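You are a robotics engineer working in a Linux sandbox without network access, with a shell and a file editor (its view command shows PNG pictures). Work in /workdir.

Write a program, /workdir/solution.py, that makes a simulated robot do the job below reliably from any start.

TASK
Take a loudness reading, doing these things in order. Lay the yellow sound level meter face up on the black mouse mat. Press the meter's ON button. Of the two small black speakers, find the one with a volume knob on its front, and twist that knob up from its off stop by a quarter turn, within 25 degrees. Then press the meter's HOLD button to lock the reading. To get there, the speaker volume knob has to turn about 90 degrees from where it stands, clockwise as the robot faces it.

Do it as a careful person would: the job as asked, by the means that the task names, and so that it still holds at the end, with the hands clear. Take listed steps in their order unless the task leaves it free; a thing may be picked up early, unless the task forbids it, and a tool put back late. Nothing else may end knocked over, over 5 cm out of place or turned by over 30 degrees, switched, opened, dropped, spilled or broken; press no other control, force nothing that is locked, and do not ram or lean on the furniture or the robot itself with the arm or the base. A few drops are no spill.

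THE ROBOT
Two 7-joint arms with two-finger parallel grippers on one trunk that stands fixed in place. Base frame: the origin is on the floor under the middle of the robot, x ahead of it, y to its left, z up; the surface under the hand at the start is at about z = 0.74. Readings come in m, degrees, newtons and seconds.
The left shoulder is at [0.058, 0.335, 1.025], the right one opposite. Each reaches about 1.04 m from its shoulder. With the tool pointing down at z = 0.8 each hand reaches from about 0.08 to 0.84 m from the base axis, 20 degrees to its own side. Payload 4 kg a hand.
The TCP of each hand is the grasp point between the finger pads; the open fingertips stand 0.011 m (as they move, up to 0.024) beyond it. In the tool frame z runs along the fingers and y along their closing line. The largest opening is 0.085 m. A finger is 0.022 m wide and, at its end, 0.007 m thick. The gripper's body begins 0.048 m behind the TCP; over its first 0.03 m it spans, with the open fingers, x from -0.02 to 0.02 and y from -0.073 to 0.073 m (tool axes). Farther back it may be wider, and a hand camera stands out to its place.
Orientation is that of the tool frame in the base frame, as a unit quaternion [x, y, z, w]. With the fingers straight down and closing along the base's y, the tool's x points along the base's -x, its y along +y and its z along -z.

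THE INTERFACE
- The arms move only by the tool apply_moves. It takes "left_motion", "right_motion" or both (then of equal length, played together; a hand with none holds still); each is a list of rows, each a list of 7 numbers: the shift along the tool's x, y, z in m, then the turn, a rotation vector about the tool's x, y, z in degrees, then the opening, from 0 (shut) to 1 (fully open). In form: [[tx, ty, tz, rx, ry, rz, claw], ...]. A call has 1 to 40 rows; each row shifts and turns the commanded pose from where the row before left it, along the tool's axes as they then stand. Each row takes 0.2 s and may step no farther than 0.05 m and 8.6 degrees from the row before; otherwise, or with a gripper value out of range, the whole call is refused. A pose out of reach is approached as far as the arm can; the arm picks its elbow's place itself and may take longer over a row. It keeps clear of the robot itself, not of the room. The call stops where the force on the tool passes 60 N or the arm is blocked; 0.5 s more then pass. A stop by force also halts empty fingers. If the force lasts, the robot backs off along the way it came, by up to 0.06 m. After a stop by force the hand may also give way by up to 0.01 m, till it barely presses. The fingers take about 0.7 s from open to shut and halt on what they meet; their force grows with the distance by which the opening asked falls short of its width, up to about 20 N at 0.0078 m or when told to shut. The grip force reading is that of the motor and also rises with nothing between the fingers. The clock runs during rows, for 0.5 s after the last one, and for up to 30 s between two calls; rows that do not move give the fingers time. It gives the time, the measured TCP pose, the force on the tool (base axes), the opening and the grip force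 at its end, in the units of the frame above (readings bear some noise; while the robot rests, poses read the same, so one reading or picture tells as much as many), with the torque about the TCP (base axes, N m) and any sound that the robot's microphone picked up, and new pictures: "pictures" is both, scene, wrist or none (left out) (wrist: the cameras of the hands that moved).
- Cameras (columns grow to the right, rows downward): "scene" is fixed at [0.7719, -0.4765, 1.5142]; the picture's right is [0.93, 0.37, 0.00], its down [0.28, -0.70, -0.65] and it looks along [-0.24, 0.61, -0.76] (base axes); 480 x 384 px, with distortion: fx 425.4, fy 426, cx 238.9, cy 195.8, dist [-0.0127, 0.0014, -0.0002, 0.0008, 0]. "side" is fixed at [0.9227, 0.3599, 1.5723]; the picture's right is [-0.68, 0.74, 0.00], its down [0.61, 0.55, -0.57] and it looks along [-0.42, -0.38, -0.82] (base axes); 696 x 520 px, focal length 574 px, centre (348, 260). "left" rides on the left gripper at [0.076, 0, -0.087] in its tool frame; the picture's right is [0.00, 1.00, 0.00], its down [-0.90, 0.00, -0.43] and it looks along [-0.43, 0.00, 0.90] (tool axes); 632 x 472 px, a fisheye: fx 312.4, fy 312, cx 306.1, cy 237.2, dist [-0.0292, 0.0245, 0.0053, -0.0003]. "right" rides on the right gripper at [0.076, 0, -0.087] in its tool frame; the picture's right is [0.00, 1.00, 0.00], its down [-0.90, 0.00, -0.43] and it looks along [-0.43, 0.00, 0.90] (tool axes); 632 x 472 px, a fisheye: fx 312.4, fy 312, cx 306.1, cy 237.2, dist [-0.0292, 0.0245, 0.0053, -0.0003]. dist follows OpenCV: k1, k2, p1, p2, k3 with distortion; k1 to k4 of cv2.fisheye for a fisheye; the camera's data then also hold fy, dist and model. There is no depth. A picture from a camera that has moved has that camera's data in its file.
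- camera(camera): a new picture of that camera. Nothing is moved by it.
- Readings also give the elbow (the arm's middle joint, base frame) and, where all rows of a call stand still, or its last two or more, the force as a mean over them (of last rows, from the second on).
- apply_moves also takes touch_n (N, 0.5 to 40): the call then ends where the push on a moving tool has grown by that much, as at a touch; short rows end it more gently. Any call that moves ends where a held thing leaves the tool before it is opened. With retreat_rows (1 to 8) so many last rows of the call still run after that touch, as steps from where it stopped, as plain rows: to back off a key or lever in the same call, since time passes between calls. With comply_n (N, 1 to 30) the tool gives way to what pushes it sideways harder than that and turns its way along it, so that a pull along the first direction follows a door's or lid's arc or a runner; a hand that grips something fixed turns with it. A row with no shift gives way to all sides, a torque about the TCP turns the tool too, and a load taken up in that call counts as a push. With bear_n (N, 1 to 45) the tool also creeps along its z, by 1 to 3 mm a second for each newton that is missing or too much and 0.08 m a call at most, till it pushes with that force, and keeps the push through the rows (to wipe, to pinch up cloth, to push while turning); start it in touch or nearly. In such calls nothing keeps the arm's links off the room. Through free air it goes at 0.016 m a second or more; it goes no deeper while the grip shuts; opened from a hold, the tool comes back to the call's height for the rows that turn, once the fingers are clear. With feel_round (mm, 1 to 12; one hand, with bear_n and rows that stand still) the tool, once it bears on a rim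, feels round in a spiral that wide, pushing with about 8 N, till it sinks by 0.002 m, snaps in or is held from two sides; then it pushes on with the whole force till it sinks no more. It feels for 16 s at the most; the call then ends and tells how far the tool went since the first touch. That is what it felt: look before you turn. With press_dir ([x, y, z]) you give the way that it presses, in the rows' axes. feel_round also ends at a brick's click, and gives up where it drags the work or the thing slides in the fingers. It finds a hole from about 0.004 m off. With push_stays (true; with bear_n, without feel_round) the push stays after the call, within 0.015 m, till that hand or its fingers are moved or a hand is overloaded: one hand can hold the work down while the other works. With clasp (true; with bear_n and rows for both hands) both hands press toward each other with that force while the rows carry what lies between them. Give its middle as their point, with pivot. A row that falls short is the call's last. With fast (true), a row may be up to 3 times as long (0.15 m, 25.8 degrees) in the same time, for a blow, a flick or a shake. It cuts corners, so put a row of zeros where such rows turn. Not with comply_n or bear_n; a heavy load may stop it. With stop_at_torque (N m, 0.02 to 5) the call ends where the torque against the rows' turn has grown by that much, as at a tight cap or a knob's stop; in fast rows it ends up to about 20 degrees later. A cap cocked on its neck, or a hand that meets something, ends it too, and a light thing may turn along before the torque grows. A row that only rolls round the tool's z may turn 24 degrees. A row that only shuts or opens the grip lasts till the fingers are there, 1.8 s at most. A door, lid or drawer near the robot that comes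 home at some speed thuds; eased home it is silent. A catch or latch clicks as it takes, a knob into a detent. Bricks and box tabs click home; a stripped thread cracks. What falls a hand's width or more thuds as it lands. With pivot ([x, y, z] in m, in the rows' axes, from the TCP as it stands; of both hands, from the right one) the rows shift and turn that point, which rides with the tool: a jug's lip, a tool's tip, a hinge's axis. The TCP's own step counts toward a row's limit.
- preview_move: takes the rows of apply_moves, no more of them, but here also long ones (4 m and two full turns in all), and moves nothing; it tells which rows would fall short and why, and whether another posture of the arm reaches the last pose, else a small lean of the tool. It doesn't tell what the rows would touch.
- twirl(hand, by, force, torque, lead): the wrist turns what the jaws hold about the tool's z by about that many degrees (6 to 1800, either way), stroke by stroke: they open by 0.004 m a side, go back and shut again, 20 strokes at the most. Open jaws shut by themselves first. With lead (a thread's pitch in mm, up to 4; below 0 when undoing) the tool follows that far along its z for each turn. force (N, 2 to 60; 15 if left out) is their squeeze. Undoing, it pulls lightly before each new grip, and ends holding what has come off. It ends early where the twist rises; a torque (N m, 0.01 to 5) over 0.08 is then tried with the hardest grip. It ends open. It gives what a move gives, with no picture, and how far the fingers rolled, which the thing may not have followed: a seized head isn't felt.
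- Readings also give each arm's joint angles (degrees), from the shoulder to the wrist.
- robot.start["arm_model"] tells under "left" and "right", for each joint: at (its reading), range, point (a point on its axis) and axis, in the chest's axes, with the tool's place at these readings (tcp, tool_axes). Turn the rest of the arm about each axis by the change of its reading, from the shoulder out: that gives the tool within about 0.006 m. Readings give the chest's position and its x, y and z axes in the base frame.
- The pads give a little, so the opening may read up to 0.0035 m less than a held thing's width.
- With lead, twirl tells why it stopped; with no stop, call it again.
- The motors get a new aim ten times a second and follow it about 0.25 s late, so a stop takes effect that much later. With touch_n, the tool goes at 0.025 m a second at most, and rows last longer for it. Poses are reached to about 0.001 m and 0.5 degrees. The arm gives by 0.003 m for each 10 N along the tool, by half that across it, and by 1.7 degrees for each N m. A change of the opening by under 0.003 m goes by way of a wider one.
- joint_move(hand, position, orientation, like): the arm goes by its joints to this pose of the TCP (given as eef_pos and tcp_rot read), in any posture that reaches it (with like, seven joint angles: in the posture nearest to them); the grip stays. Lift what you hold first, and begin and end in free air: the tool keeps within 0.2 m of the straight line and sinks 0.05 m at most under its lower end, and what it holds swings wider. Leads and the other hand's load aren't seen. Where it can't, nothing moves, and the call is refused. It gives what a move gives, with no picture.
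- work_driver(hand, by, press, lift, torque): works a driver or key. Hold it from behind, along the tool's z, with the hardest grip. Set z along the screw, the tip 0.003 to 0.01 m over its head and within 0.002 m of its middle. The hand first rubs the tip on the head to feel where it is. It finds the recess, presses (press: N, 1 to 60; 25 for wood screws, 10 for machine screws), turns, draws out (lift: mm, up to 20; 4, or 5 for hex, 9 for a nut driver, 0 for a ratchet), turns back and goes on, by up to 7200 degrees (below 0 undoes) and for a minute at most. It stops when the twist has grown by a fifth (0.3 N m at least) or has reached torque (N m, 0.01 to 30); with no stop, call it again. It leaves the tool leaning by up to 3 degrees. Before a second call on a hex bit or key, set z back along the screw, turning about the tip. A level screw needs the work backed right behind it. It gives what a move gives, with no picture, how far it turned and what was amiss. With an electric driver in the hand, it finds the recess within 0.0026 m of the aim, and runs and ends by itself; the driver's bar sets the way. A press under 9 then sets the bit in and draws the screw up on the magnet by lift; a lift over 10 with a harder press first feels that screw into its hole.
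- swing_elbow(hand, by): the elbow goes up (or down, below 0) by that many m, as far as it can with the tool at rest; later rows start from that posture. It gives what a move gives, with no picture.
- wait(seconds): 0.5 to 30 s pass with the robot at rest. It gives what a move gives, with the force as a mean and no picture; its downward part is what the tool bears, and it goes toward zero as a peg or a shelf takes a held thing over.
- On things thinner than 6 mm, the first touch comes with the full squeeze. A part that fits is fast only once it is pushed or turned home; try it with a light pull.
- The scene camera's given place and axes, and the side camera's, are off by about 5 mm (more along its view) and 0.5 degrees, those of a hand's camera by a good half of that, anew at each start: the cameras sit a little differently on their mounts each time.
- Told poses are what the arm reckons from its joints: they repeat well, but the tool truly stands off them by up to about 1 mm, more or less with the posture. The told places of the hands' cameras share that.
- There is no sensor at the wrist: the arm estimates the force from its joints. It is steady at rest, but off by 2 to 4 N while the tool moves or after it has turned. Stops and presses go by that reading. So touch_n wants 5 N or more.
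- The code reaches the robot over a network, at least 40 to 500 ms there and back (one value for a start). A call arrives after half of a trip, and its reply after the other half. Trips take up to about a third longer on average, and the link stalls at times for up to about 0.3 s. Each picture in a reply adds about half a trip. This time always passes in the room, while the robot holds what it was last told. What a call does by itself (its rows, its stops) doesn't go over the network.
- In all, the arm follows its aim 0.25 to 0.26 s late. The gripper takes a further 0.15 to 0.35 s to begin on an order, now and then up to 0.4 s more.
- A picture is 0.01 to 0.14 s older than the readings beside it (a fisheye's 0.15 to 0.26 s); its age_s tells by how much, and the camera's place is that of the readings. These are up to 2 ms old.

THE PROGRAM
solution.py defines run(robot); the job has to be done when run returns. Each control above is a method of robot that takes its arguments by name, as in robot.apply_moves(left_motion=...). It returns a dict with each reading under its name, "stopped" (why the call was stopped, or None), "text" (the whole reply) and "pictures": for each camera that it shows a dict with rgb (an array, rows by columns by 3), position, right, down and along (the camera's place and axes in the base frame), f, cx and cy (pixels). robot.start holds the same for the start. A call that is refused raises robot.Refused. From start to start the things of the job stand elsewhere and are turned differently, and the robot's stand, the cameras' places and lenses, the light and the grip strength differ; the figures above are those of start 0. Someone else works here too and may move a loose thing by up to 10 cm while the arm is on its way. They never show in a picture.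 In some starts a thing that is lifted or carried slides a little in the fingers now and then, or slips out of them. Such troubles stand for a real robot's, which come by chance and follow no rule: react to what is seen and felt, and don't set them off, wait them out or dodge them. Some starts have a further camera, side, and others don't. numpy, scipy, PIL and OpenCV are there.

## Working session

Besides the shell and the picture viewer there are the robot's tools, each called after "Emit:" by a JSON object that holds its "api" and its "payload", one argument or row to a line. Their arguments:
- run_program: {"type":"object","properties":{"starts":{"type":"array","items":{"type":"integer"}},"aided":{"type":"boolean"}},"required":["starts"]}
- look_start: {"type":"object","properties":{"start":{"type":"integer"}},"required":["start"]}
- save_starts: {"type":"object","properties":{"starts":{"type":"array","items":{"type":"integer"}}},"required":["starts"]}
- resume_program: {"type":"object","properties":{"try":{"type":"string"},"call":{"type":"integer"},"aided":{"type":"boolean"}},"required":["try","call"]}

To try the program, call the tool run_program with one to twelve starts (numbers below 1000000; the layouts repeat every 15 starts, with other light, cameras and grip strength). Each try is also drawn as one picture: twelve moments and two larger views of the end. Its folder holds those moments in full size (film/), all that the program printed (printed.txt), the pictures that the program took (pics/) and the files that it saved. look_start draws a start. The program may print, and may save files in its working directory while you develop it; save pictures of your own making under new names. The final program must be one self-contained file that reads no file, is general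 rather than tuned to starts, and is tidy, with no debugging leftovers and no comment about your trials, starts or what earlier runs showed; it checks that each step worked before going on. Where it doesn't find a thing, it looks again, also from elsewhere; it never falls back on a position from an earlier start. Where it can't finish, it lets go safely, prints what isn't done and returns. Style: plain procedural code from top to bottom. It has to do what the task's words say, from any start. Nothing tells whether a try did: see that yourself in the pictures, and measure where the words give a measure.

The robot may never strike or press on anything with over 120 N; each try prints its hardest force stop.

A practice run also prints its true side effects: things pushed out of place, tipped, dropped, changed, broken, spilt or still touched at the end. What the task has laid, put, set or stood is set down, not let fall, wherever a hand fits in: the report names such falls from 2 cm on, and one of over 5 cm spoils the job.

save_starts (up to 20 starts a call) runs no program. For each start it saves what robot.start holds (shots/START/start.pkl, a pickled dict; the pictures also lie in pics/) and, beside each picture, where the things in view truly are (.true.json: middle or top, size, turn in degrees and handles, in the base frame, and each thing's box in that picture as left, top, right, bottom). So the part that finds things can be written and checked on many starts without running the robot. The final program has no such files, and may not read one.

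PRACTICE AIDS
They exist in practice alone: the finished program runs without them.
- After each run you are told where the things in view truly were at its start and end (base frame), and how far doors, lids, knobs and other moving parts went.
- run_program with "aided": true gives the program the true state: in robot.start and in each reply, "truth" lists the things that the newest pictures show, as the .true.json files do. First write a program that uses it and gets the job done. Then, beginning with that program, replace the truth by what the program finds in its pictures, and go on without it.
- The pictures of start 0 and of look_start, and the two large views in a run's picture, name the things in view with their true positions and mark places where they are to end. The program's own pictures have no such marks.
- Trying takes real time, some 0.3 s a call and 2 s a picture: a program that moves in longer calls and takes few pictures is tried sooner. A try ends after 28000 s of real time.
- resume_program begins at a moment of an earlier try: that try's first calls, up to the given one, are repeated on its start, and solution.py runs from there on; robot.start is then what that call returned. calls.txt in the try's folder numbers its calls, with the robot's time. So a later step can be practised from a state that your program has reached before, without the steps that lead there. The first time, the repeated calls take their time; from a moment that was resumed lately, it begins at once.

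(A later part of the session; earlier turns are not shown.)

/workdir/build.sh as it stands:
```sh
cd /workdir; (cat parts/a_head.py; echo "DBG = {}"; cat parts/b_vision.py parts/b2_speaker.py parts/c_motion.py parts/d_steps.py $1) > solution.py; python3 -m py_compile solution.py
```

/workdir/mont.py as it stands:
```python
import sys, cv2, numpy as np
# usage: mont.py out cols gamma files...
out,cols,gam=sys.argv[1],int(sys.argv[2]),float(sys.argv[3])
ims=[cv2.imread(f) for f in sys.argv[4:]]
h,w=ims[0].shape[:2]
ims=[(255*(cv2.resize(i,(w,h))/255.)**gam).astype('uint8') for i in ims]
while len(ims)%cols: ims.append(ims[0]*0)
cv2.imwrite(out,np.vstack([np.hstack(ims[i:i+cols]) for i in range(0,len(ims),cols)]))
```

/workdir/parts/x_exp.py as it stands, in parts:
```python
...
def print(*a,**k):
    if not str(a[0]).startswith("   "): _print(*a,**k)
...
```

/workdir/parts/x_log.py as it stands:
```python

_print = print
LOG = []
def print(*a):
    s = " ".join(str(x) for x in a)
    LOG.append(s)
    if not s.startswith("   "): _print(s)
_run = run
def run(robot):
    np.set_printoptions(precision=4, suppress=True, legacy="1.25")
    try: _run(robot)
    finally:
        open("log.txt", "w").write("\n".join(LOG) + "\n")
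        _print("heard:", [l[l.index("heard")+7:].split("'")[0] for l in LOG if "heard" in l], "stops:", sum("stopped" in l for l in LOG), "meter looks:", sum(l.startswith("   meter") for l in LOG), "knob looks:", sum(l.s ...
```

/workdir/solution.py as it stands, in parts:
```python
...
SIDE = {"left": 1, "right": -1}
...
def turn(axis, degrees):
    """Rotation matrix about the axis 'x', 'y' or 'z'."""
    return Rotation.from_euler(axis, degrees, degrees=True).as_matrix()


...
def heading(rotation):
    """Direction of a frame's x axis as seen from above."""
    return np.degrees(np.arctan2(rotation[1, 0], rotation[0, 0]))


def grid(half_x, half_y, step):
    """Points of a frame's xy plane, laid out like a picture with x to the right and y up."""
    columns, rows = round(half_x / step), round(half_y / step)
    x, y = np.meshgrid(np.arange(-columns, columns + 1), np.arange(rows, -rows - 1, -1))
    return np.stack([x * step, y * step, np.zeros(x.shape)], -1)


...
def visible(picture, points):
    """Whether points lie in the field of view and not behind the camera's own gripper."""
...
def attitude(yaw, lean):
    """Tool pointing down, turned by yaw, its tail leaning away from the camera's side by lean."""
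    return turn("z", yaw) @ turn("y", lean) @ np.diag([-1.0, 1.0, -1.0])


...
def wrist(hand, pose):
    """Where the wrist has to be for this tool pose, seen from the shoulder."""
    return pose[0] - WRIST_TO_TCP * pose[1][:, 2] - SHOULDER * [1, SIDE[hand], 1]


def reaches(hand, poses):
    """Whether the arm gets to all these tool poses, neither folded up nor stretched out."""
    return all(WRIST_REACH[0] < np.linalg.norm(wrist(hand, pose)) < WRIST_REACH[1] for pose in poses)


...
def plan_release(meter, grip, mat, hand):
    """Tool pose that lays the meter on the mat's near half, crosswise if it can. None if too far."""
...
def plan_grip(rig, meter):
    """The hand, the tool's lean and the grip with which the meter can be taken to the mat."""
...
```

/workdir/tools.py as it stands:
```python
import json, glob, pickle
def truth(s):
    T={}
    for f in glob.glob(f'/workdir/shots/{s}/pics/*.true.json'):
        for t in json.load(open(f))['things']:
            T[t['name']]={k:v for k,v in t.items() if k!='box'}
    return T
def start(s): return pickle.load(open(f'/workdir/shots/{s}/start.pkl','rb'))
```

```bash
cd /workdir; cat > /tmp/l.py <<'E'
import sys; sys.path.insert(0,'/workdir')
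from tools import *
import numpy as np
for s in range(15):
    T=truth(s)
    def g(n):
        t=T.get(n)
        if not t: return None
        return t.get('centre'), t.get('yaw')
    print(s, g('sound level meter'), g('mouse mat'), g('speaker volume knob'), g('keyboard'))
print(truth(0)['speaker volume knob'])
E
python3 /tmp/l.py; sh build.sh; python3 t5.py
```

```text
0 ([0.483, -0.058, 0.754], -179.0) ([0.661, 0.006, 0.741], -90.0) ([0.923, 0.052, 0.782], None) ([0.565, 0.45, 0.753], -88.0)
1 ([0.306, -0.153, 0.754], 2.0) ([0.74, -0.069, 0.743], 175.0) ([0.973, 0.002, 0.782], None) ([0.615, 0.4, 0.753], -88.0)
2 ([0.489, 0.012, 0.754], -96.0) ([0.711, 0.006, 0.741], -90.0) ([0.973, 0.052, 0.782], None) ([0.615, 0.45, 0.753], -88.0)
3 ([0.46, 0.132, 0.754], -26.0) ([0.711, 0.006, 0.741], -90.0) ([0.973, 0.052, 0.782], None) ([0.615, 0.45, 0.753], -88.0)
4 ([0.339, -0.076, 0.754], -160.0) ([0.549, 0.061, 0.741], -82.0) ([0.923, 0.052, 0.782], None) ([0.565, 0.45, 0.753], -88.0)
5 ([0.467, -0.061, 0.754], 108.0) ([0.711, -0.044, 0.741], -90.0) ([0.973, 0.002, 0.782], None) ([0.615, 0.4, 0.753], -88.0)
6 ([0.301, 0.136, 0.754], 51.0) ([0.661, 0.006, 0.741], -90.0) ([0.923, 0.052, 0.782], None) ([0.565, 0.45, 0.753], -88.0)
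7 ([0.376, -0.119, 0.754], 72.0) ([0.738, -0.018, 0.743], -1.0) ([0.973, 0.052, 0.782], None) ([0.615, 0.45, 0.753], -88.0)
8 ([0.424, -0.126, 0.754], -79.0) ([0.733, 0.03, 0.741], -95.0) ([0.973, 0.102, 0.782], None) ([0.615, 0.5, 0.753], -88.0)
9 ([0.506, 0.002, 0.754], 6.0) ([0.661, -0.044, 0.741], -90.0) ([0.923, 0.002, 0.782], None) ([0.565, 0.4, 0.753], -88.0)
10 ([0.363, -0.067, 0.754], -171.0) ([0.661, 0.006, 0.741], -90.0) ([0.923, 0.052, 0.782], None) ([0.565, 0.45, 0.753], -88.0)
11 ([0.361, -0.039, 0.754], 127.0) ([0.661, 0.056, 0.741], -90.0) ([0.923, 0.102, 0.782], None) None
12 ([0.465, 0.104, 0.754], -130.0) ([0.661, 0.056, 0.741], -90.0) ([0.923, 0.102, 0.782], None) ([0.565, 0.5, 0.753], -88.0)
13 ([0.336, 0.018, 0.754], 93.0) ([0.711, 0.006, 0.741], -90.0) ([0.973, 0.052, 0.782], None) ([0.615, 0.45, 0.753], -88.0)
14 ([0.286, 0.217, 0.754], -128.0) ([0.661, 0.056, 0.741], -90.0) ([0.923, 0.102, 0.782], None) ([0.565, 0.5, 0.753], -88.0)
{'name': 'speaker volume knob', 'centre': [0.923, 0.052, 0.782], 'handles': [[0.922, 0.052, 0.782]], 'moves': 'turns', 'axis': [0.99, 0.0, -0.15], 'pivot': [0.927, 0.052, 0.782], 'now': 0.0, 'shut_open': [0.0, 270.0]}
0 ('l', 20.0, 90, 'l') {}
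1 ('l', 20.0, 90, 'l') {}
2 ('l', 20.0, 90, 'l') {}
3 ('l', 20.0, 90, 'l') {}
4 ('l', 20.0, 90, 'l') {}
5 ('l', 20.0, 90, 'l') {}
6 ('r', 20.0, -90, 'r') {}
7 ('l', 20.0, 90, 'l') {}
8 ('l', 20.0, 90, 'l') {}
9 ('l', 20.0, 90, 'l') {}
10 ('l', 20.0, 90, 'l') {}
11 ('l', 20.0, 90, 'l') {}
12 ('l', 20.0, 90, 'l') {}
13 ('l', 20.0, 90, 'l') {}
14 ('r', 20.0, -90, 'r') {('none', False): 11}
```

```bash
cd /workdir; cat > /tmp/g.py <<'E'
import sys; sys.path.insert(0,'/workdir')
exec(open('/workdir/solution.py').read())
from tools import *
t=truth(14)['mouse mat']
for x in np.arange(0.50,0.14,-0.03):
    row=''
    for y in np.arange(0.45,-0.46,-0.03):
        ok=0
        for yaw in range(0,360,45):
            R=turn('z',yaw); meter=(np.array([x,y,0.7695]),R)
            rig={'hand':'left','mat':(np.array([*t['centre'][:2],0.743]),turn('z',t['yaw']))}
            try: plan_grip(rig,meter); ok+=1
            except RuntimeError: pass
        row+=str(ok)
    print(round(x,2),row)
E
python3 /tmp/g.py
```

```text
0.5 8888888888888888888888888888888
0.47 8888888888888888888888888888888
0.44 8888888888888888888888888888888
0.41 8888888888888888888888888888888
0.38 8888888888888888888888888888888
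0.35 8888888888888888888888888888888
0.32 8846888888888888888888888886488
0.29 4446888888888888888888888886444
0.26 4466888888888888888888888886644
0.23 4468888888888888888888888888644
0.2 4668888888888888888888888888664
0.17 4666888888888888888888888886664
```

Emit:
{"api": "look_start", "payload": {
  "start": 14
}}

```text
clock: 0.0
left_eef_pos: [0.5877, 0.4263, 0.9665]
left_tcp_rot: [0.001, 1.0, 0.0, 0.0]
left_force: [0.0, 0.0, 0.0]
left_wrist_torque: [0.0, 0.0, 0.0]
left_gripper_width: 0.0853
left_gripper_force: 0.0
left_joint angles: [17.0, 41.3, 53.2, 74.9, -32.6, 79.3, -145.1]
left_elbow: [0.3322, 0.255, 1.338]
right_eef_pos: [0.3751, -0.0304, 1.0382]
right_tcp_rot: [0.0, 1.0, 0.0, 0.0]
right_force: [0.0, 0.0, 0.0]
right_wrist_torque: [0.0, 0.0, 0.0]
right_gripper_width: 0.0853
right_gripper_force: 0.0
right_joint angles: [39.0, 18.3, -6.1, 86.0, 2.0, 75.8, 134.7]
right_elbow: [0.1649, -0.252, 1.4251]
chest position: [0.0001, -0.0001, 1.0248]
chest axes: [[1.0, -0.0002, 0.0], [0.0002, 1.0, 0.0], [0.0, 0.0, 1.0]]
pictures: runs/020_start14/pics/000_scene.png, runs/020_start14/pics/000_right.png, runs/020_start14/pics/000_left.png, runs/020_start14/pics/000_side.png
```

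View /workdir/runs/020_start14/pics/000_side.png

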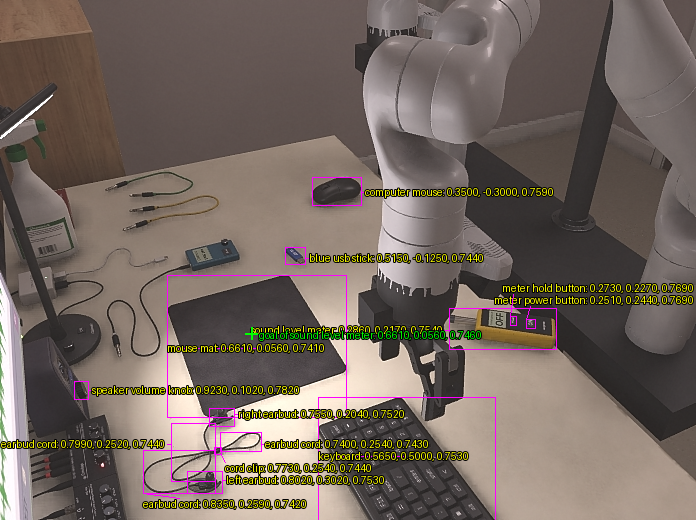

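```bash
cd /workdir; for d in runs/013_start14 runs/014_start* runs/019_start* runs/013_start[568]; do echo $d; grep "^   meter" $d/log.txt | head -4 | cut -c1-70; done
```

```text
runs/013_start14
   meter (array([0.2672, 0.2309, 0.7695]), -37.91756396110648) 0.96135
   meter (array([0.2674, 0.2309, 0.7695]), -37.89075412858023) 0.96203
   meter (array([0.2677, 0.231 , 0.7695]), -37.9766272219182) 0.949112
   meter (array([0.6248, 0.0798, 0.7695]), -89.91990997657908) 0.91019
runs/014_start16
   meter (array([ 0.3078, -0.176 ,  0.7695]), 92.46974806819979) 0.970
   meter (array([ 0.3071, -0.1756,  0.7695]), 92.54513052291087) 0.977
   meter (array([ 0.3068, -0.1755,  0.7695]), 92.73672281187964) 0.962
   meter (array([ 0.6786, -0.0875,  0.7695]), 86.0986593035338) 0.9233
runs/014_start17
   meter (array([0.4669, 0.0145, 0.7695]), -5.915280405763375) 0.96522
   meter (array([0.4668, 0.0142, 0.7695]), -5.897639405179366) 0.96418
   meter (array([0.4668, 0.0136, 0.7695]), -5.880676512520559) 0.95044
   meter (array([0.6974, 0.0297, 0.7695]), -90.10760515923997) 0.93479
runs/014_start18
   meter (array([0.4496, 0.1113, 0.7695]), 63.419962661506865) 0.94047
   meter (array([0.4041, 0.0718, 0.7695]), 64.18597185635414) 0.945427
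   meter (array([0.3819, 0.0527, 0.7695]), 64.14299233792693) 0.973764
   meter (array([0.3817, 0.0523, 0.7695]), 64.17165978371187) 0.969009
runs/014_start19
   meter (array([ 0.3312, -0.0556,  0.7695]), -69.94853583843866) 0.97
   meter (array([ 0.3309, -0.0554,  0.7695]), -70.02829434190174) 0.97
   meter (array([ 0.3308, -0.0552,  0.7695]), -69.84246616640773) 0.96
   meter (array([0.5305, 0.0815, 0.7695]), -82.47096313339185) 0.90285
runs/014_start22
   meter (array([ 0.3974, -0.1255,  0.7695]), 161.72319130141568) 0.97
   meter (array([ 0.3973, -0.1254,  0.7695]), 161.75744747987272) 0.96
   meter (array([ 0.397 , -0.1257,  0.7695]), 161.85532992169783) 0.94
   meter (array([ 0.7177, -0.0397,  0.7695]), 89.8208256754851) 0.8984
runs/014_start24
   meter (array([ 0.5093, -0.0211,  0.7695]), 96.35964500057403) 0.942
   meter (array([ 0.509 , -0.0207,  0.7695]), 96.2518372211879) 0.9308
   meter (array([ 0.5084, -0.0205,  0.7695]), 96.17336187806693) 0.914
   meter (array([ 0.6455, -0.0689,  0.7695]), 90.32291225903336) 0.900
runs/019_start25
   meter (array([ 0.3602, -0.0459,  0.7695]), -81.23596650823677) 0.97
   meter (array([ 0.3203, -0.0878,  0.7695]), -81.82425024172711) 0.94
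   meter (array([ 0.296 , -0.1135,  0.7695]), -81.88081735065174) 0.97
   meter (array([ 0.2961, -0.1132,  0.7695]), -81.87949451993097) 0.97
runs/019_start26
   meter (array([ 0.3791, -0.0271,  0.7695]), -143.18577030216017) 0.9
   meter (array([ 0.3779, -0.0903,  0.7695]), -142.6734978887751) 0.94
   meter (array([ 0.3776, -0.1229,  0.7695]), -142.63090960474472) 0.9
   meter (array([ 0.3775, -0.1224,  0.7695]), -142.56628856650295) 0.9
runs/019_start27
   meter (array([0.448 , 0.1182, 0.7695]), -39.65998085760686) 0.95612
   meter (array([0.4475, 0.118 , 0.7695]), -39.66453356165723) 0.95498
   meter (array([0.4471, 0.1179, 0.7695]), -39.81576478245576) 0.93850
   meter (array([0.6453, 0.0818, 0.7695]), -90.43421903943165) 0.92398
runs/019_start28
   meter (array([0.3584, 0.0196, 0.7695]), -176.94025355745694) 0.9645
   meter (array([ 0.4183, -0.0308,  0.7695]), -175.6621282234692) 0.89
   meter (array([ 0.4186, -0.031 ,  0.7695]), -175.7866100209129) 0.96
   meter (array([ 0.4182, -0.0316,  0.7695]), -175.8116935276522) 0.95
runs/019_start30
   meter (array([ 0.4834, -0.037 ,  0.7695]), -88.94389744445493) 0.96
   meter (array([ 0.4827, -0.0367,  0.7695]), -88.91526164038005) 0.96
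   meter (array([ 0.4824, -0.0368,  0.7695]), -89.07801530201651) 0.95
   meter (array([0.6462, 0.0342, 0.7695]), -90.19476377494331) 0.93363
runs/019_start31
   meter (array([ 0.3062, -0.1747,  0.7695]), 92.17817919881304) 0.974
   meter (array([ 0.3064, -0.1747,  0.7695]), 92.2428112896002) 0.9748
   meter (array([ 0.3063, -0.1749,  0.7695]), 92.40391186686065) 0.952
   meter (array([ 0.6775, -0.0854,  0.7695]), 86.56208991974177) 0.919
runs/013_start5
   meter (array([ 0.4883, -0.0533,  0.7695]), -161.43835983660543) 0.9
   meter (array([ 0.4885, -0.0541,  0.7695]), -161.59760429017535) 0.9
   meter (array([ 0.4879, -0.054 ,  0.7695]), -161.49470714862116) 0.9
   meter (array([ 0.6769, -0.0686,  0.7695]), 89.88880857039456) 0.928
runs/013_start6
   meter (array([0.317 , 0.1215, 0.7695]), 140.56075396958357) 0.97651
   meter (array([0.3171, 0.1215, 0.7695]), 140.5570608200902) 0.973560
   meter (array([0.3172, 0.1214, 0.7695]), 140.603104248904) 0.9760908
   meter (array([ 0.6261, -0.0242,  0.7695]), 89.62607210342054) 0.919
runs/013_start8
   meter (array([ 0.4027, -0.1302,  0.7695]), 10.985147343539193) 0.97
   meter (array([ 0.4021, -0.1308,  0.7695]), 11.130537952299052) 0.96
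   meter (array([ 0.4019, -0.1306,  0.7695]), 11.064252613076025) 0.94
   meter (array([0.7003, 0.056 , 0.7695]), -95.83284824539942) 0.93498
```

```bash
cd /workdir; for d in runs/013_start* runs/014_start* runs/019_start*; do echo -n "$d "; grep -B1 "^   knob" $d/log.txt | grep "t=" | awk '{print $2}' | tr '\n' ' '; grep "^   knob" $d/log.txt | head -1 | cut -c1-50; done
sed -i 's/^GRIP_LEANS = .*/GRIP_LEANS = (20.0, 0.0, 32.0, -15.0)/' parts/a_head.py; sh build.sh; python3 /tmp/g.py; python3 t5.py | tail -1
```

```text
runs/013_start14 l l l l    knob [0.9175 0.1024 0.7852] -0.0 0.86 -141.1698
runs/013_start5 l l l l    knob [0.9682 0.0035 0.7844] -0.2 0.85 -140.9735
runs/013_start6 r r r r    knob [0.9181 0.0528 0.785 ] -0.1 0.87 -140.0490
runs/013_start8 l l l l    knob [0.9666 0.1013 0.7854] -1.0 0.85 -139.5718
runs/014_start16 l l l l    knob [0.9684 0.0041 0.7835] 0.1 0.86 -139.26637
runs/014_start17 l l l l    knob [0.9675 0.0528 0.7846] -1.5 0.86 -140.7582
runs/014_start18 l l l l    knob [0.9676 0.0521 0.7843] -0.3 0.86 -140.6924
runs/014_start19 l l l l    knob [0.9175 0.0526 0.7852] -1.3 0.86 -140.0709
runs/014_start22 l l l l    knob [0.9681 0.0532 0.783 ] -0.2 0.85 -140.0416
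runs/014_start24 l l l l    knob [0.9182 0.0022 0.7863] -0.1 0.86 -140.6005
runs/019_start25 l l l l    knob [0.9178 0.0514 0.7855] 0.1 0.86 -139.19960
runs/019_start26 l l l l    knob [0.9172 0.103  0.7845] 0.2 0.85 -139.31897
runs/019_start27 l l l l    knob [0.9179 0.102  0.7846] -0.8 0.88 -140.1681
runs/019_start28 l l l l    knob [0.9679 0.0536 0.7852] -0.9 0.86 -138.4319
runs/019_start30 l l l l    knob [0.9177 0.0537 0.7839] -0.1 0.86 -140.5420
runs/019_start31 l l l l    knob [0.9672 0.0028 0.783 ] -0.2 0.84 -139.7077
0.5 8888888888888888888888888888888
0.47 8888888888888888888888888888888
0.44 8888888888888888888888888888888
0.41 8888888888888888888888888888888
0.38 8888888888888888888888888888888
0.35 8888888888888888888888888888888
0.32 8888888888888888888888888887688
0.29 8888888888888888888888888887666
0.26 6688888888888888888888888887755
0.23 6468888888888888888888888888645
0.2 4668888888888888888888888888664
0.17 4666888888888888888888888886664
14 ('r', 20.0, -90, 'r') {}
```

```bash
cd /workdir; (cat parts/x_log.py; echo "GRIP_LEANS = (-15.0,)") > /tmp/x.py; sh build.sh /tmp/x.py; cat > /tmp/h.py <<'E'
import sys; sys.path.insert(0,'/workdir')
exec(open('/workdir/solution.py').read())
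from tools import *
for s in (14,6,1,13):
    T=truth(s); m=T['sound level meter']; t=T['mouse mat']
    R=turn('z',m['yaw']+90); meter=(np.array([*m['centre'][:2],0.7695])-0.025*R[:,0],R)
    rig={'hand':'left','mat':(np.array([*t['centre'][:2],0.743]),turn('z',t['yaw']))}
    try:
        h,lean,g=plan_grip(rig,meter); r=plan_release(meter,g,rig['mat'],h)
        _print(s,h,lean,heading(-g[1]),heading(-r[1]),r[0],np.linalg.norm(wrist(h,g)))
    except RuntimeError as e: _print(s,e)
E
python3 /tmp/h.py
```

```text
14 left -15.0 142.0 90.0 [0.646 0.081 0.771] 0.3140578195577716
6 left -15.0 141.0 90.00000000000003 [ 0.616 -0.019  0.771] 0.42146062840110127
1 right -15.0 -88.0 -95.0 [ 0.67804942 -0.08867552  0.771     ] 0.34440741861570723
13 neither hand reaches both the meter and the mat
```

Emit:
{"api": "run_program", "payload": {
  "starts": [29]
}}

```text
start 29: the program ran to its end; ended at 189 s after 100 calls; force stops 0; side effects: none; picture: runs/021_start29/film.png
truly, at the start (base frame, m): sound level meter middle [0.286, 0.217, 0.754], turned -128.0 degrees; mouse mat middle [0.661, 0.056, 0.741], turned -90.0 degrees; meter power button middle [0.251, 0.244, 0.769], slid to -0.0 (shut 0.0, open 0.001); speaker volume knob middle [0.923, 0.102, 0.782], turned to 0.0 degrees (shut 0.0, open 270.0); meter hold button middle [0.273, 0.227, 0.769], slid to -0.0 (shut 0.0, open 0.001); blue usb stick middle [0.515, -0.125, 0.744], turned 10.0 degrees; keyboard middle [0.565, 0.5, 0.753], turned -88.0 degrees; play button middle [0.634, -0.178, 0.755], slid to -0.0 (shut 0.0, open 0.001); player volume knob middle [0.63, -0.206, 0.759], turned to 200.0 degrees (shut 0.0, open 270.0); music player middle [0.66, -0.19, 0.747], turned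 -90.0 degrees; computer mouse middle [0.35, -0.3, 0.759], turned -90.0 degrees; player lead mini plug middle [0.714, -0.174, 0.747], turned -90.0 degrees; earbud cord middle [0.74, 0.254, 0.743]; left earbud middle [0.802, 0.302, 0.753], turned -90.0 degrees; right earbud middle [0.755, 0.204, 0.752], turned -90.0 degrees; charging plug middle [0.751, -0.225, 0.743], turned 95.0 degrees
truly, at the end (base frame, m): sound level meter middle [0.645, 0.06, 0.757], turned -180.0 degrees; mouse mat middle [0.661, 0.056, 0.741], turned -90.0 degrees; meter power button middle [0.645, 0.104, 0.772], slid to -0.0 (shut 0.0, open 0.001); speaker volume knob middle [0.923, 0.102, 0.782], turned to 91.6 degrees (shut 0.0, open 270.0); meter hold button middle [0.645, 0.076, 0.772], slid to -0.0 (shut 0.0, open 0.001); computer mouse middle [0.35, -0.3, 0.759], turned -90.0 degrees; blue usb stick middle [0.515, -0.125, 0.744], turned 10.0 degrees; play button middle [0.634, -0.178, 0.755], slid to -0.0 (shut 0.0, open 0.001); yellow patch lead middle [0.657, -0.393, 0.743]; green patch lead middle [0.673, -0.525, 0.743]; player volume knob middle [0.63, -0.206, 0.759], turned to 200.0 degrees (shut 0.0, open 270.0); right earbud middle [0.755, 0.204, 0.752], turned -90.0 degrees; music player middle [0.66, -0.19, 0.747], turned -90.0 degrees; earbud cord middle [0.74, 0.254, 0.743]; player lead mini plug middle [0.714, -0.174, 0.747], turned -90.0 degrees; left plug of the green patch lead middle [0.737, -0.484, 0.745], turned -108.0 degrees
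truly, parts that move: meter power button slides from 0 (shut) to 1 (open) mm: -0 at the start, -0 to -0 on the way, -0 at the end; speaker volume knob turns from 0 (shut) to 270 (open) degrees: 0 at the start, 0 to 91.6 on the way, 91.6 at the end; meter hold button slides from 0 (shut) to 1 (open) mm: -0 at the start, -0 to -0 on the way, -0 at the end; play button slides from 0 (shut) to 1 (open) mm: -0 at the start, -0 to -0 on the way, -0 at the end; player volume knob turns from 0 (shut) to 270 (open) degrees: 200 at the start, 200 to 200 on the way, 200 at the end; lamp arm turns from 0 (shut) to 70 (open) degrees: 0 at the start, 0 to 0 on the way, 0 at the end; fourth mixer level knob turns from 0 (shut) to 270 (open) degrees: 145 at the start, 145 to 145 on the way, 145 at the end; third mixer level knob turns from 0 (shut) to 270 (open) degrees: 268 at the start, 268 to 268 on the way, 268 at the end
Done: lay the meter on the mat.
Done: press ON.
Done: turn the speaker's knob up a quarter turn.
Done: press HOLD.
heard: ['click', 'click'] stops: 1 meter looks: 7 knob looks: 4
```

```bash
cd /workdir; sed -n 1,40p runs/021_start29/log.txt | cut -c1-175; grep display runs/021_start29/log.txt; tail -3 solution.py; grep GRIP_LEANS parts/a_head.py
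```

```text
   mount left [ 78.4   5.5 -90.3] 0.5476190476190477
   t=5.5 r [0.3995, -0.48, 0.9805] off 0.7mm 0.4 w=0.0852 g=0.1 F=[2.5, 1.5, 2.1] q=[-32, 13, -9, 105, 2, 62, 157] 
   t=16.1 l [0.5002, 0.0487, 0.98] off 0.7mm 0.2 w=0.0852 g=0.1 F=[-0.5, 3.9, -2.0] q=[44, 22, 5, 95, 14, 48, -47] 
   t=17.5 l [0.5002, 0.0487, 0.98] off 0.0mm 0.0 w=0.0852 g=0.0 F=[-0.4, 3.5, -2.1] q=[44, 22, 5, 95, 14, 48, -47] 
   mount left [ 75.4   3.6 -86.6] 0.9920634920634921
   mat (array([0.66 , 0.056, 0.743]), 89.99999999999999) 0.944502055644989
   t=26.3 l [0.4404, -0.0004, 1.0498] off 0.6mm 0.1 w=0.0852 g=0.1 F=[-0.6, 2.3, -0.7] q=[41, 27, 0, 70, 0, 83, -41] 
   t=27.6 l [0.4404, -0.0004, 1.0501] off 0.3mm 0.1 w=0.0852 g=0.1 F=[-1.0, 2.0, -0.7] q=[41, 27, 0, 70, 0, 83, -41] 
   t=34.9 l [0.5599, 0.0004, 1.0496] off 0.6mm 0.2 w=0.0852 g=0.0 F=[0.6, 1.2, -1.3] q=[49, 29, 17, 71, 4, 64, -37] 
   t=36.2 l [0.5596, 0.0004, 1.0499] off 0.4mm 0.1 w=0.0852 g=0.2 F=[0.2, 1.8, -1.0] q=[49, 29, 16, 71, 4, 64, -37] 
   t=42.4 l [0.4597, 0.2504, 1.0497] off 0.6mm 0.3 w=0.0852 g=0.1 F=[0.2, -0.5, -2.2] q=[11, 14, 0, 90, 0, 76, -11] 
   t=43.7 l [0.4601, 0.25, 1.0496] off 0.6mm 0.1 w=0.0852 g=0.2 F=[0.5, -0.2, -1.4] q=[11, 14, 0, 90, 0, 76, -11] 
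   t=48.1 l [0.2673, 0.2302, 0.948] off 0.9mm 0.2 w=0.0852 g=0.0 F=[2.0, 1.7, -0.2] q=[13, 9, -18, 119, 5, 67, 4] 
   t=49.5 l [0.2676, 0.2302, 0.9481] off 0.3mm 0.1 w=0.0852 g=0.1 F=[2.1, 1.6, -0.6] q=[13, 9, -18, 119, 5, 67, 4] 
   t=51.0 l [0.2684, 0.2303, 0.8778] off 0.4mm 0.4 w=0.0852 g=0.1 F=[0.0, 2.5, -0.8] q=[15, 18, -17, 126, 9, 52, 0] 
   meter (array([0.268 , 0.2311, 0.7695]), -37.274098498555006) 0.9478425893657594
   t=53.6 l [0.2681, 0.2307, 0.8232] off 0.4mm 0.2 w=0.0852 g=0.1 F=[-0.8, 3.6, -3.4] q=[16, 26, -16, 130, 13, 41, -6] 
   meter (array([0.2684, 0.2311, 0.7695]), -37.37330401122559) 0.8885980628049303
   t=56.3 l [0.268, 0.2309, 0.793] off 0.4mm 0.2 w=0.0852 g=0.0 F=[-1.0, 0.4, -0.9] q=[17, 31, -14, 131, 16, 35, -8] 
   meter (array([0.2684, 0.2305, 0.7695]), -37.42893236642583) 0.9099230643597941
   t=59.8 l [0.2685, 0.2304, 0.7682] off 0.3mm 0.3 w=0.0852 g=0.1 F=[-0.2, 1.4, -0.5] q=[19, 35, -12, 132, 18, 30, -9] 
   t=61.9 l [0.2686, 0.2303, 0.7683] off 0.2mm 0.2 w=0.052 g=24.7 F=[-0.2, 2.4, -0.4] q=[19, 35, -12, 132, 18, 30, -9] 
   t=63.7 l [0.2696, 0.2304, 0.803] off 1.0mm 0.0 w=0.052 g=24.8 F=[-0.4, 1.7, -2.6] q=[16, 29, -15, 130, 15, 37, -7] 
   t=68.8 l [0.6448, 0.0818, 0.8008] off 2.3mm 0.4 w=0.052 g=25.6 F=[-1.0, 2.4, -1.4] q=[23, 66, -20, 46, 31, 81, 49] 
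   mat (array([0.66 , 0.044, 0.743]), 89.99999999999999, 0.036578277999397626) 0.714366614818573
   t=76.0 l [0.6454, 0.0813, 0.771] off 7.0mm 0.3 w=0.052 g=25.3 F=[1.5, -1.5, 1.6] q=[23, 68, -20, 47, 31, 77, 48] ['stopped in row 19 (left hand): the force on the tool chan
   t=77.9 l [0.6443, 0.0809, 0.7712] off 1.2mm 0.1 w=0.0852 g=0.1 F=[-0.5, -0.8, 1.5] q=[23, 68, -20, 47, 31, 77, 48] 
   t=79.4 l [0.6443, 0.0809, 0.8401] off 0.1mm 0.4 w=0.0852 g=0.1 F=[-2.0, -0.8, -2.0] q=[23, 63, -20, 44, 30, 85, 51] 
   t=81.3 l [0.6148, 0.0818, 0.9603] off 1.1mm 0.0 w=0.0852 g=0.1 F=[1.5, -1.6, 1.3] q=[24, 54, -20, 42, 28, 96, 53] 
   t=87.2 l [0.4996, 0.0562, 0.9808] off 0.9mm 0.3 w=0.0852 g=0.0 F=[-0.5, -1.6, 0.0] q=[44, 21, 7, 97, 14, 47, -46] 
   t=88.6 l [0.4997, 0.056, 0.9805] off 0.4mm 0.0 w=0.0852 g=0.0 F=[-0.4, -2.0, 0.6] q=[44, 21, 7, 97, 14, 47, -46] 
   mat (array([0.66 , 0.056, 0.743]), 89.99999999999999) 0.9091959595680237
   on mat [0.6439 0.0833 0.7695] 0.046379113339587635
Done: lay the meter on the mat.
   t=93.3 l [0.6193, 0.084, 0.8489] off 1.4mm 0.2 w=0.0852 g=0.0 F=[0.1, 0.4, 0.7] q=[31, 41, 5, 88, 10, 34, -35] 
   meter (array([0.6448, 0.0829, 0.7695]), -89.40950568988602) 0.9277918380244005
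   display OFF 0.9037232 0.8084915549829473
   t=96.7 l [0.619, 0.084, 0.8491] off 0.4mm 0.0 w=0.0 g=21.7 F=[-0.2, -0.6, -0.1] q=[31, 41, 5, 88, 10, 34, -35] 
   t=98.0 l [0.6457, 0.1031, 0.8234] off 0.6mm 0.2 w=0.0 g=21.8 F=[-0.6, -0.9, 1.1] q=[15, 44, -7, 90, 5, 25, -22] 
   t=99.2 l [0.6462, 0.1029, 0.807] off 0.3mm 0.5 w=0.0 g=21.8 F=[0.7, -0.7, 0.7] q=[14, 46, -8, 91, 5, 23, -21] 
   display OFF 0.9037232 0.8084915549829473
   display number 1.1237472 0.23669584896268597
   display number 0.93371326 0.1442652258293603
   display HOLD 0.07302218 0.1350117965271011
        open("log.txt", "w").write("\n".join(LOG) + "\n")
        _print("heard:", [l[l.index("heard")+7:].split("'")[0] for l in LOG if "heard" in l], "stops:", sum("stopped" in l for l in LOG), "meter looks:", sum(l.startswith("   meter") for l in LOG), "knob looks:", sum(l.startswith("   knob") for l in LOG))
GRIP_LEANS = (-15.0,)
GRIP_LEANS = (20.0, 0.0, 32.0, -15.0)
```

View /workdir/runs/021_start29/film.png

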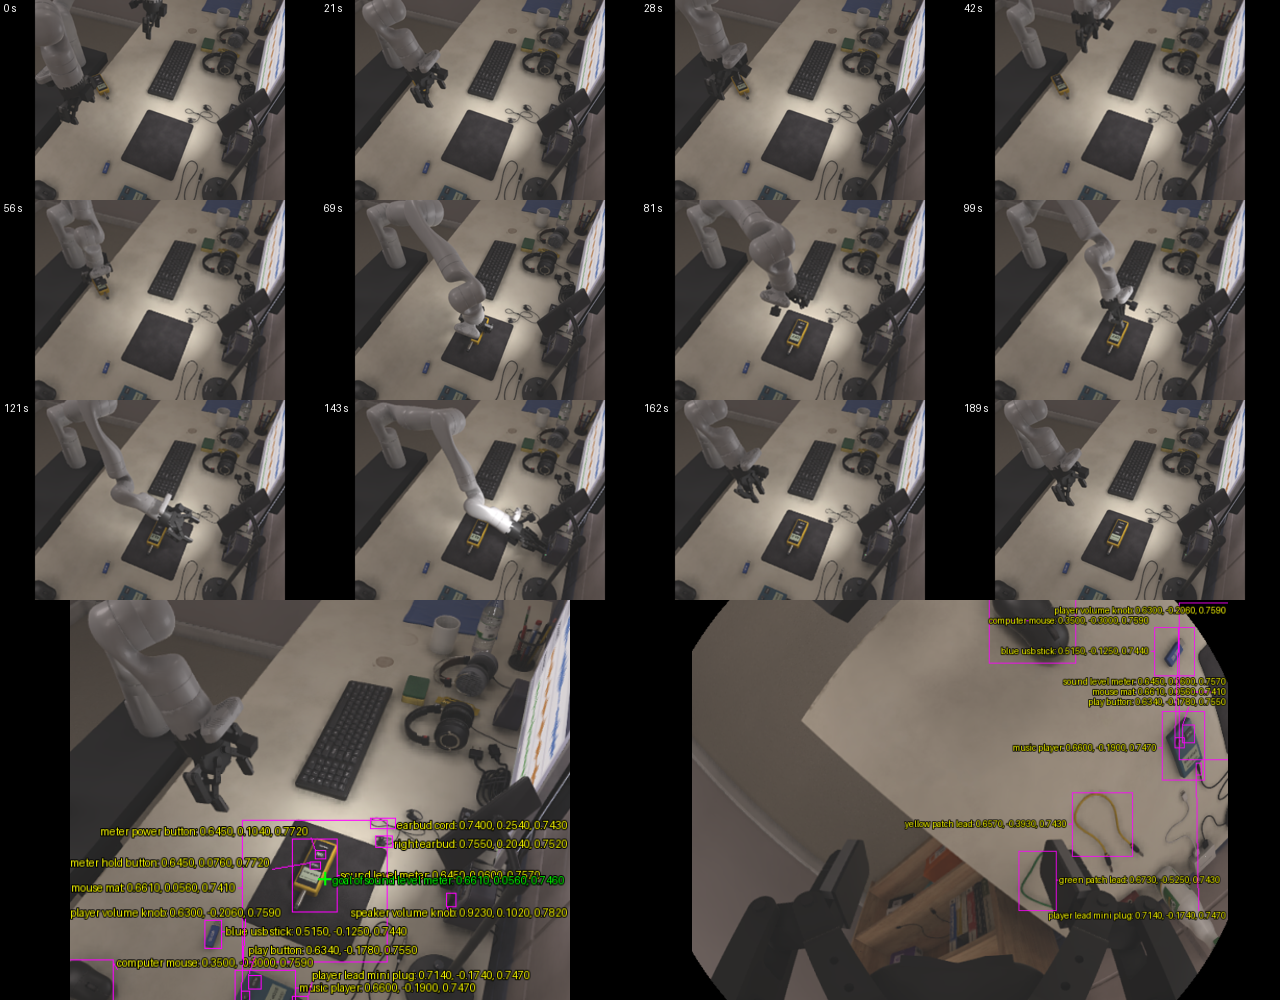

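```bash
cd /workdir; sh build.sh; ls runs/021_start29/pics | grep png | head -24 | tr '\n' ' '; cat > /tmp/c.py <<'E'
import sys, json; sys.path.insert(0,'/workdir')
exec(open('/workdir/solution.py').read())
from tools import *
base=start(0)['pictures']['left']
def pic(pose):
    p=dict(base); pos,R=pose
    p['position']=pos+R@[0.076,0,-0.087]; p['right']=R@[0,1,0]; p['down']=R@[-0.9,0,-0.43]; p['along']=R@[-0.43,0,0.9]
    p['tool']=pose; p['width']=0.085
    return p
def cover(views):
    P=[pic(v) for v in views]
    for x in np.arange(0.86,0.17,-0.04):
        row=''
        for y in np.arange(0.48,-0.49,-0.03):
            pts=grid(0.05,0.05,0.01).reshape(-1,3)+[x,y,0.77]
            row+=str(sum(visible(p,pts).mean()>0.97 and np.linalg.norm(p['position']-[x,y,0.77])<0.5 for p in P))
        print(round(x,2),row)
V=[(np.array([x,y,1.05]),attitude(180,l)) for x,y,l in ((0.44, 0.0, 0), (0.56, 0.0, 20), (0.46, 0.25, 0), (0.46, -0.25, 0))]
cover(V)
print()
V=[(np.array([x,y,1.05]),attitude(180,l)) for x,y,l in ((0.36, 0.0, -10), (0.56, 0.0, 20), (0.36, 0.25, -10), (0.36, -0.25, -10))]
print([[reaches(h,[v]) for h in SIDE] for v in V])
cover(V)
E
python3 /tmp/c.py
```

```text
000_left.png 000_right.png 000_scene.png 000_side.png 001_left.png 002_scene.png 003_side.png 008_left.png 009_left.png 010_scene.png 011_side.png 015_left.png 016_scene.png 017_side.png 021_left.png 022_scene.png 023_side.png 027_left.png 028_scene.png 029_side.png 034_left.png 036_left.png 039_left.png 046_left.png 0.86 000000000011100000001110000000000
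0.82 000000000111111111111111000000000
0.78 000000001111111111111111100000000
0.74 000000011111111111111111110000000
0.7 000000011111111111111111110000000
0.66 000000111111111111111111111000000
0.62 111000221111123333321111122000111
0.58 111112333333334444433333333211111
0.54 111112332222234444432222233211111
0.5 111112222222224444422222222211111
0.46 111112222222223333322222222211111
0.42 111111222222223333322222222111111
0.38 111111222222222333222222222111111
0.34 000001122111111111111111221100000
0.3 000001111111011111110111111100000
0.26 000001111111011111110111111100000
0.22 000000000000011111110000000000000
0.18 000000000000000000000000000000000

[[True, True], [True, True], [True, False], [False, True]]
0.86 000000000011100000001110000000000
0.82 000000000111111111111111000000000
0.78 000000001111111111111111100000000
0.74 000000011111111111111111110000000
0.7 000000011111111111111111110000000
0.66 000000111111111111111111111000000
0.62 000000111111111111111111111000000
0.58 000000111111111111111111111000000
0.54 000000110000011111110000011000000
0.5 000000000000001111100000000000000
0.46 111101111111022222220111111101111
0.42 111112222222233333332222222211111
0.38 111112222222233333332222222211111
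0.34 111112222222223333322222222211111
0.3 111111222222223333322222222111111
0.26 111111122222222333222222221111111
0.22 111111112222222232222222211111111
0.18 000111111111211111112111111111000
```

```bash
cd /workdir; cat >> /tmp/c.py <<'E'
for L in (((0.40, 0.0, -5), (0.40, 0.22, -5), (0.40, -0.22, -5), (0.56, 0.0, 20)), ((0.38, 0.0, 0), (0.38, 0.22, 0), (0.38, -0.22, 0), (0.56, 0.0, 15))):
    V=[(np.array([x,y,1.05]),attitude(180,l)) for x,y,l in L]
    print(L,[[reaches(h,[v]) for h in SIDE] for v in V])
    cover(V)
E
python3 /tmp/c.py | tail -38; python3 mont.py v/survey.png 3 0.8 runs/021_start29/pics/{009_left,015_left,021_left,027_left,034_left,039_left}.png
```

```text
((0.4, 0.0, -5), (0.4, 0.22, -5), (0.4, -0.22, -5), (0.56, 0.0, 20)) [[True, True], [True, False], [False, True], [True, True]]
0.86 000000000011100000001110000000000
0.82 000000000111111111111111000000000
0.78 000000001111111111111111100000000
0.74 000000011111111111111111110000000
0.7 000000011111111111111111110000000
0.66 000000111111111111111111111000000
0.62 000000111111111111111111111000000
0.58 000000111111111111111111111000000
0.54 111001221100022232220001122100111
0.5 111112222222334444433222222211111
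0.46 111112222222333333333222222211111
0.42 111112222222333333333222222211111
0.38 111112222222233333332222222211111
0.34 111111222222233333332222222111111
0.3 111111122222223333322222221111111
0.26 100001111111221111122111111100001
0.22 000001111111111111111111111100000
0.18 000001111111111111111111111100000
((0.38, 0.0, 0), (0.38, 0.22, 0), (0.38, -0.22, 0), (0.56, 0.0, 15)) [[True, True], [True, False], [False, True], [True, True]]
0.86 000000000000000000000000000000000
0.82 000000001111000000000111100000000
0.78 000000011111111111111111110000000
0.74 000000011111111111111111110000000
0.7 000000111111111111111111111000000
0.66 000000111111111111111111111000000
0.62 000000111111111111111111111000000
0.58 000000111111111111111111111000000
0.54 111100222110023333320011222001111
0.5 111112322222244444442222223211111
0.46 111112222222234444432222222211111
0.42 111112222222233333332222222211111
0.38 111112222222233333332222222211111
0.34 111111222222233333332222222111111
0.3 111111222222223333322222222111111
0.26 000000121111111111111111121000000
0.22 000000111111111111111111111000000
0.18 000000111111111111111111111000000
```

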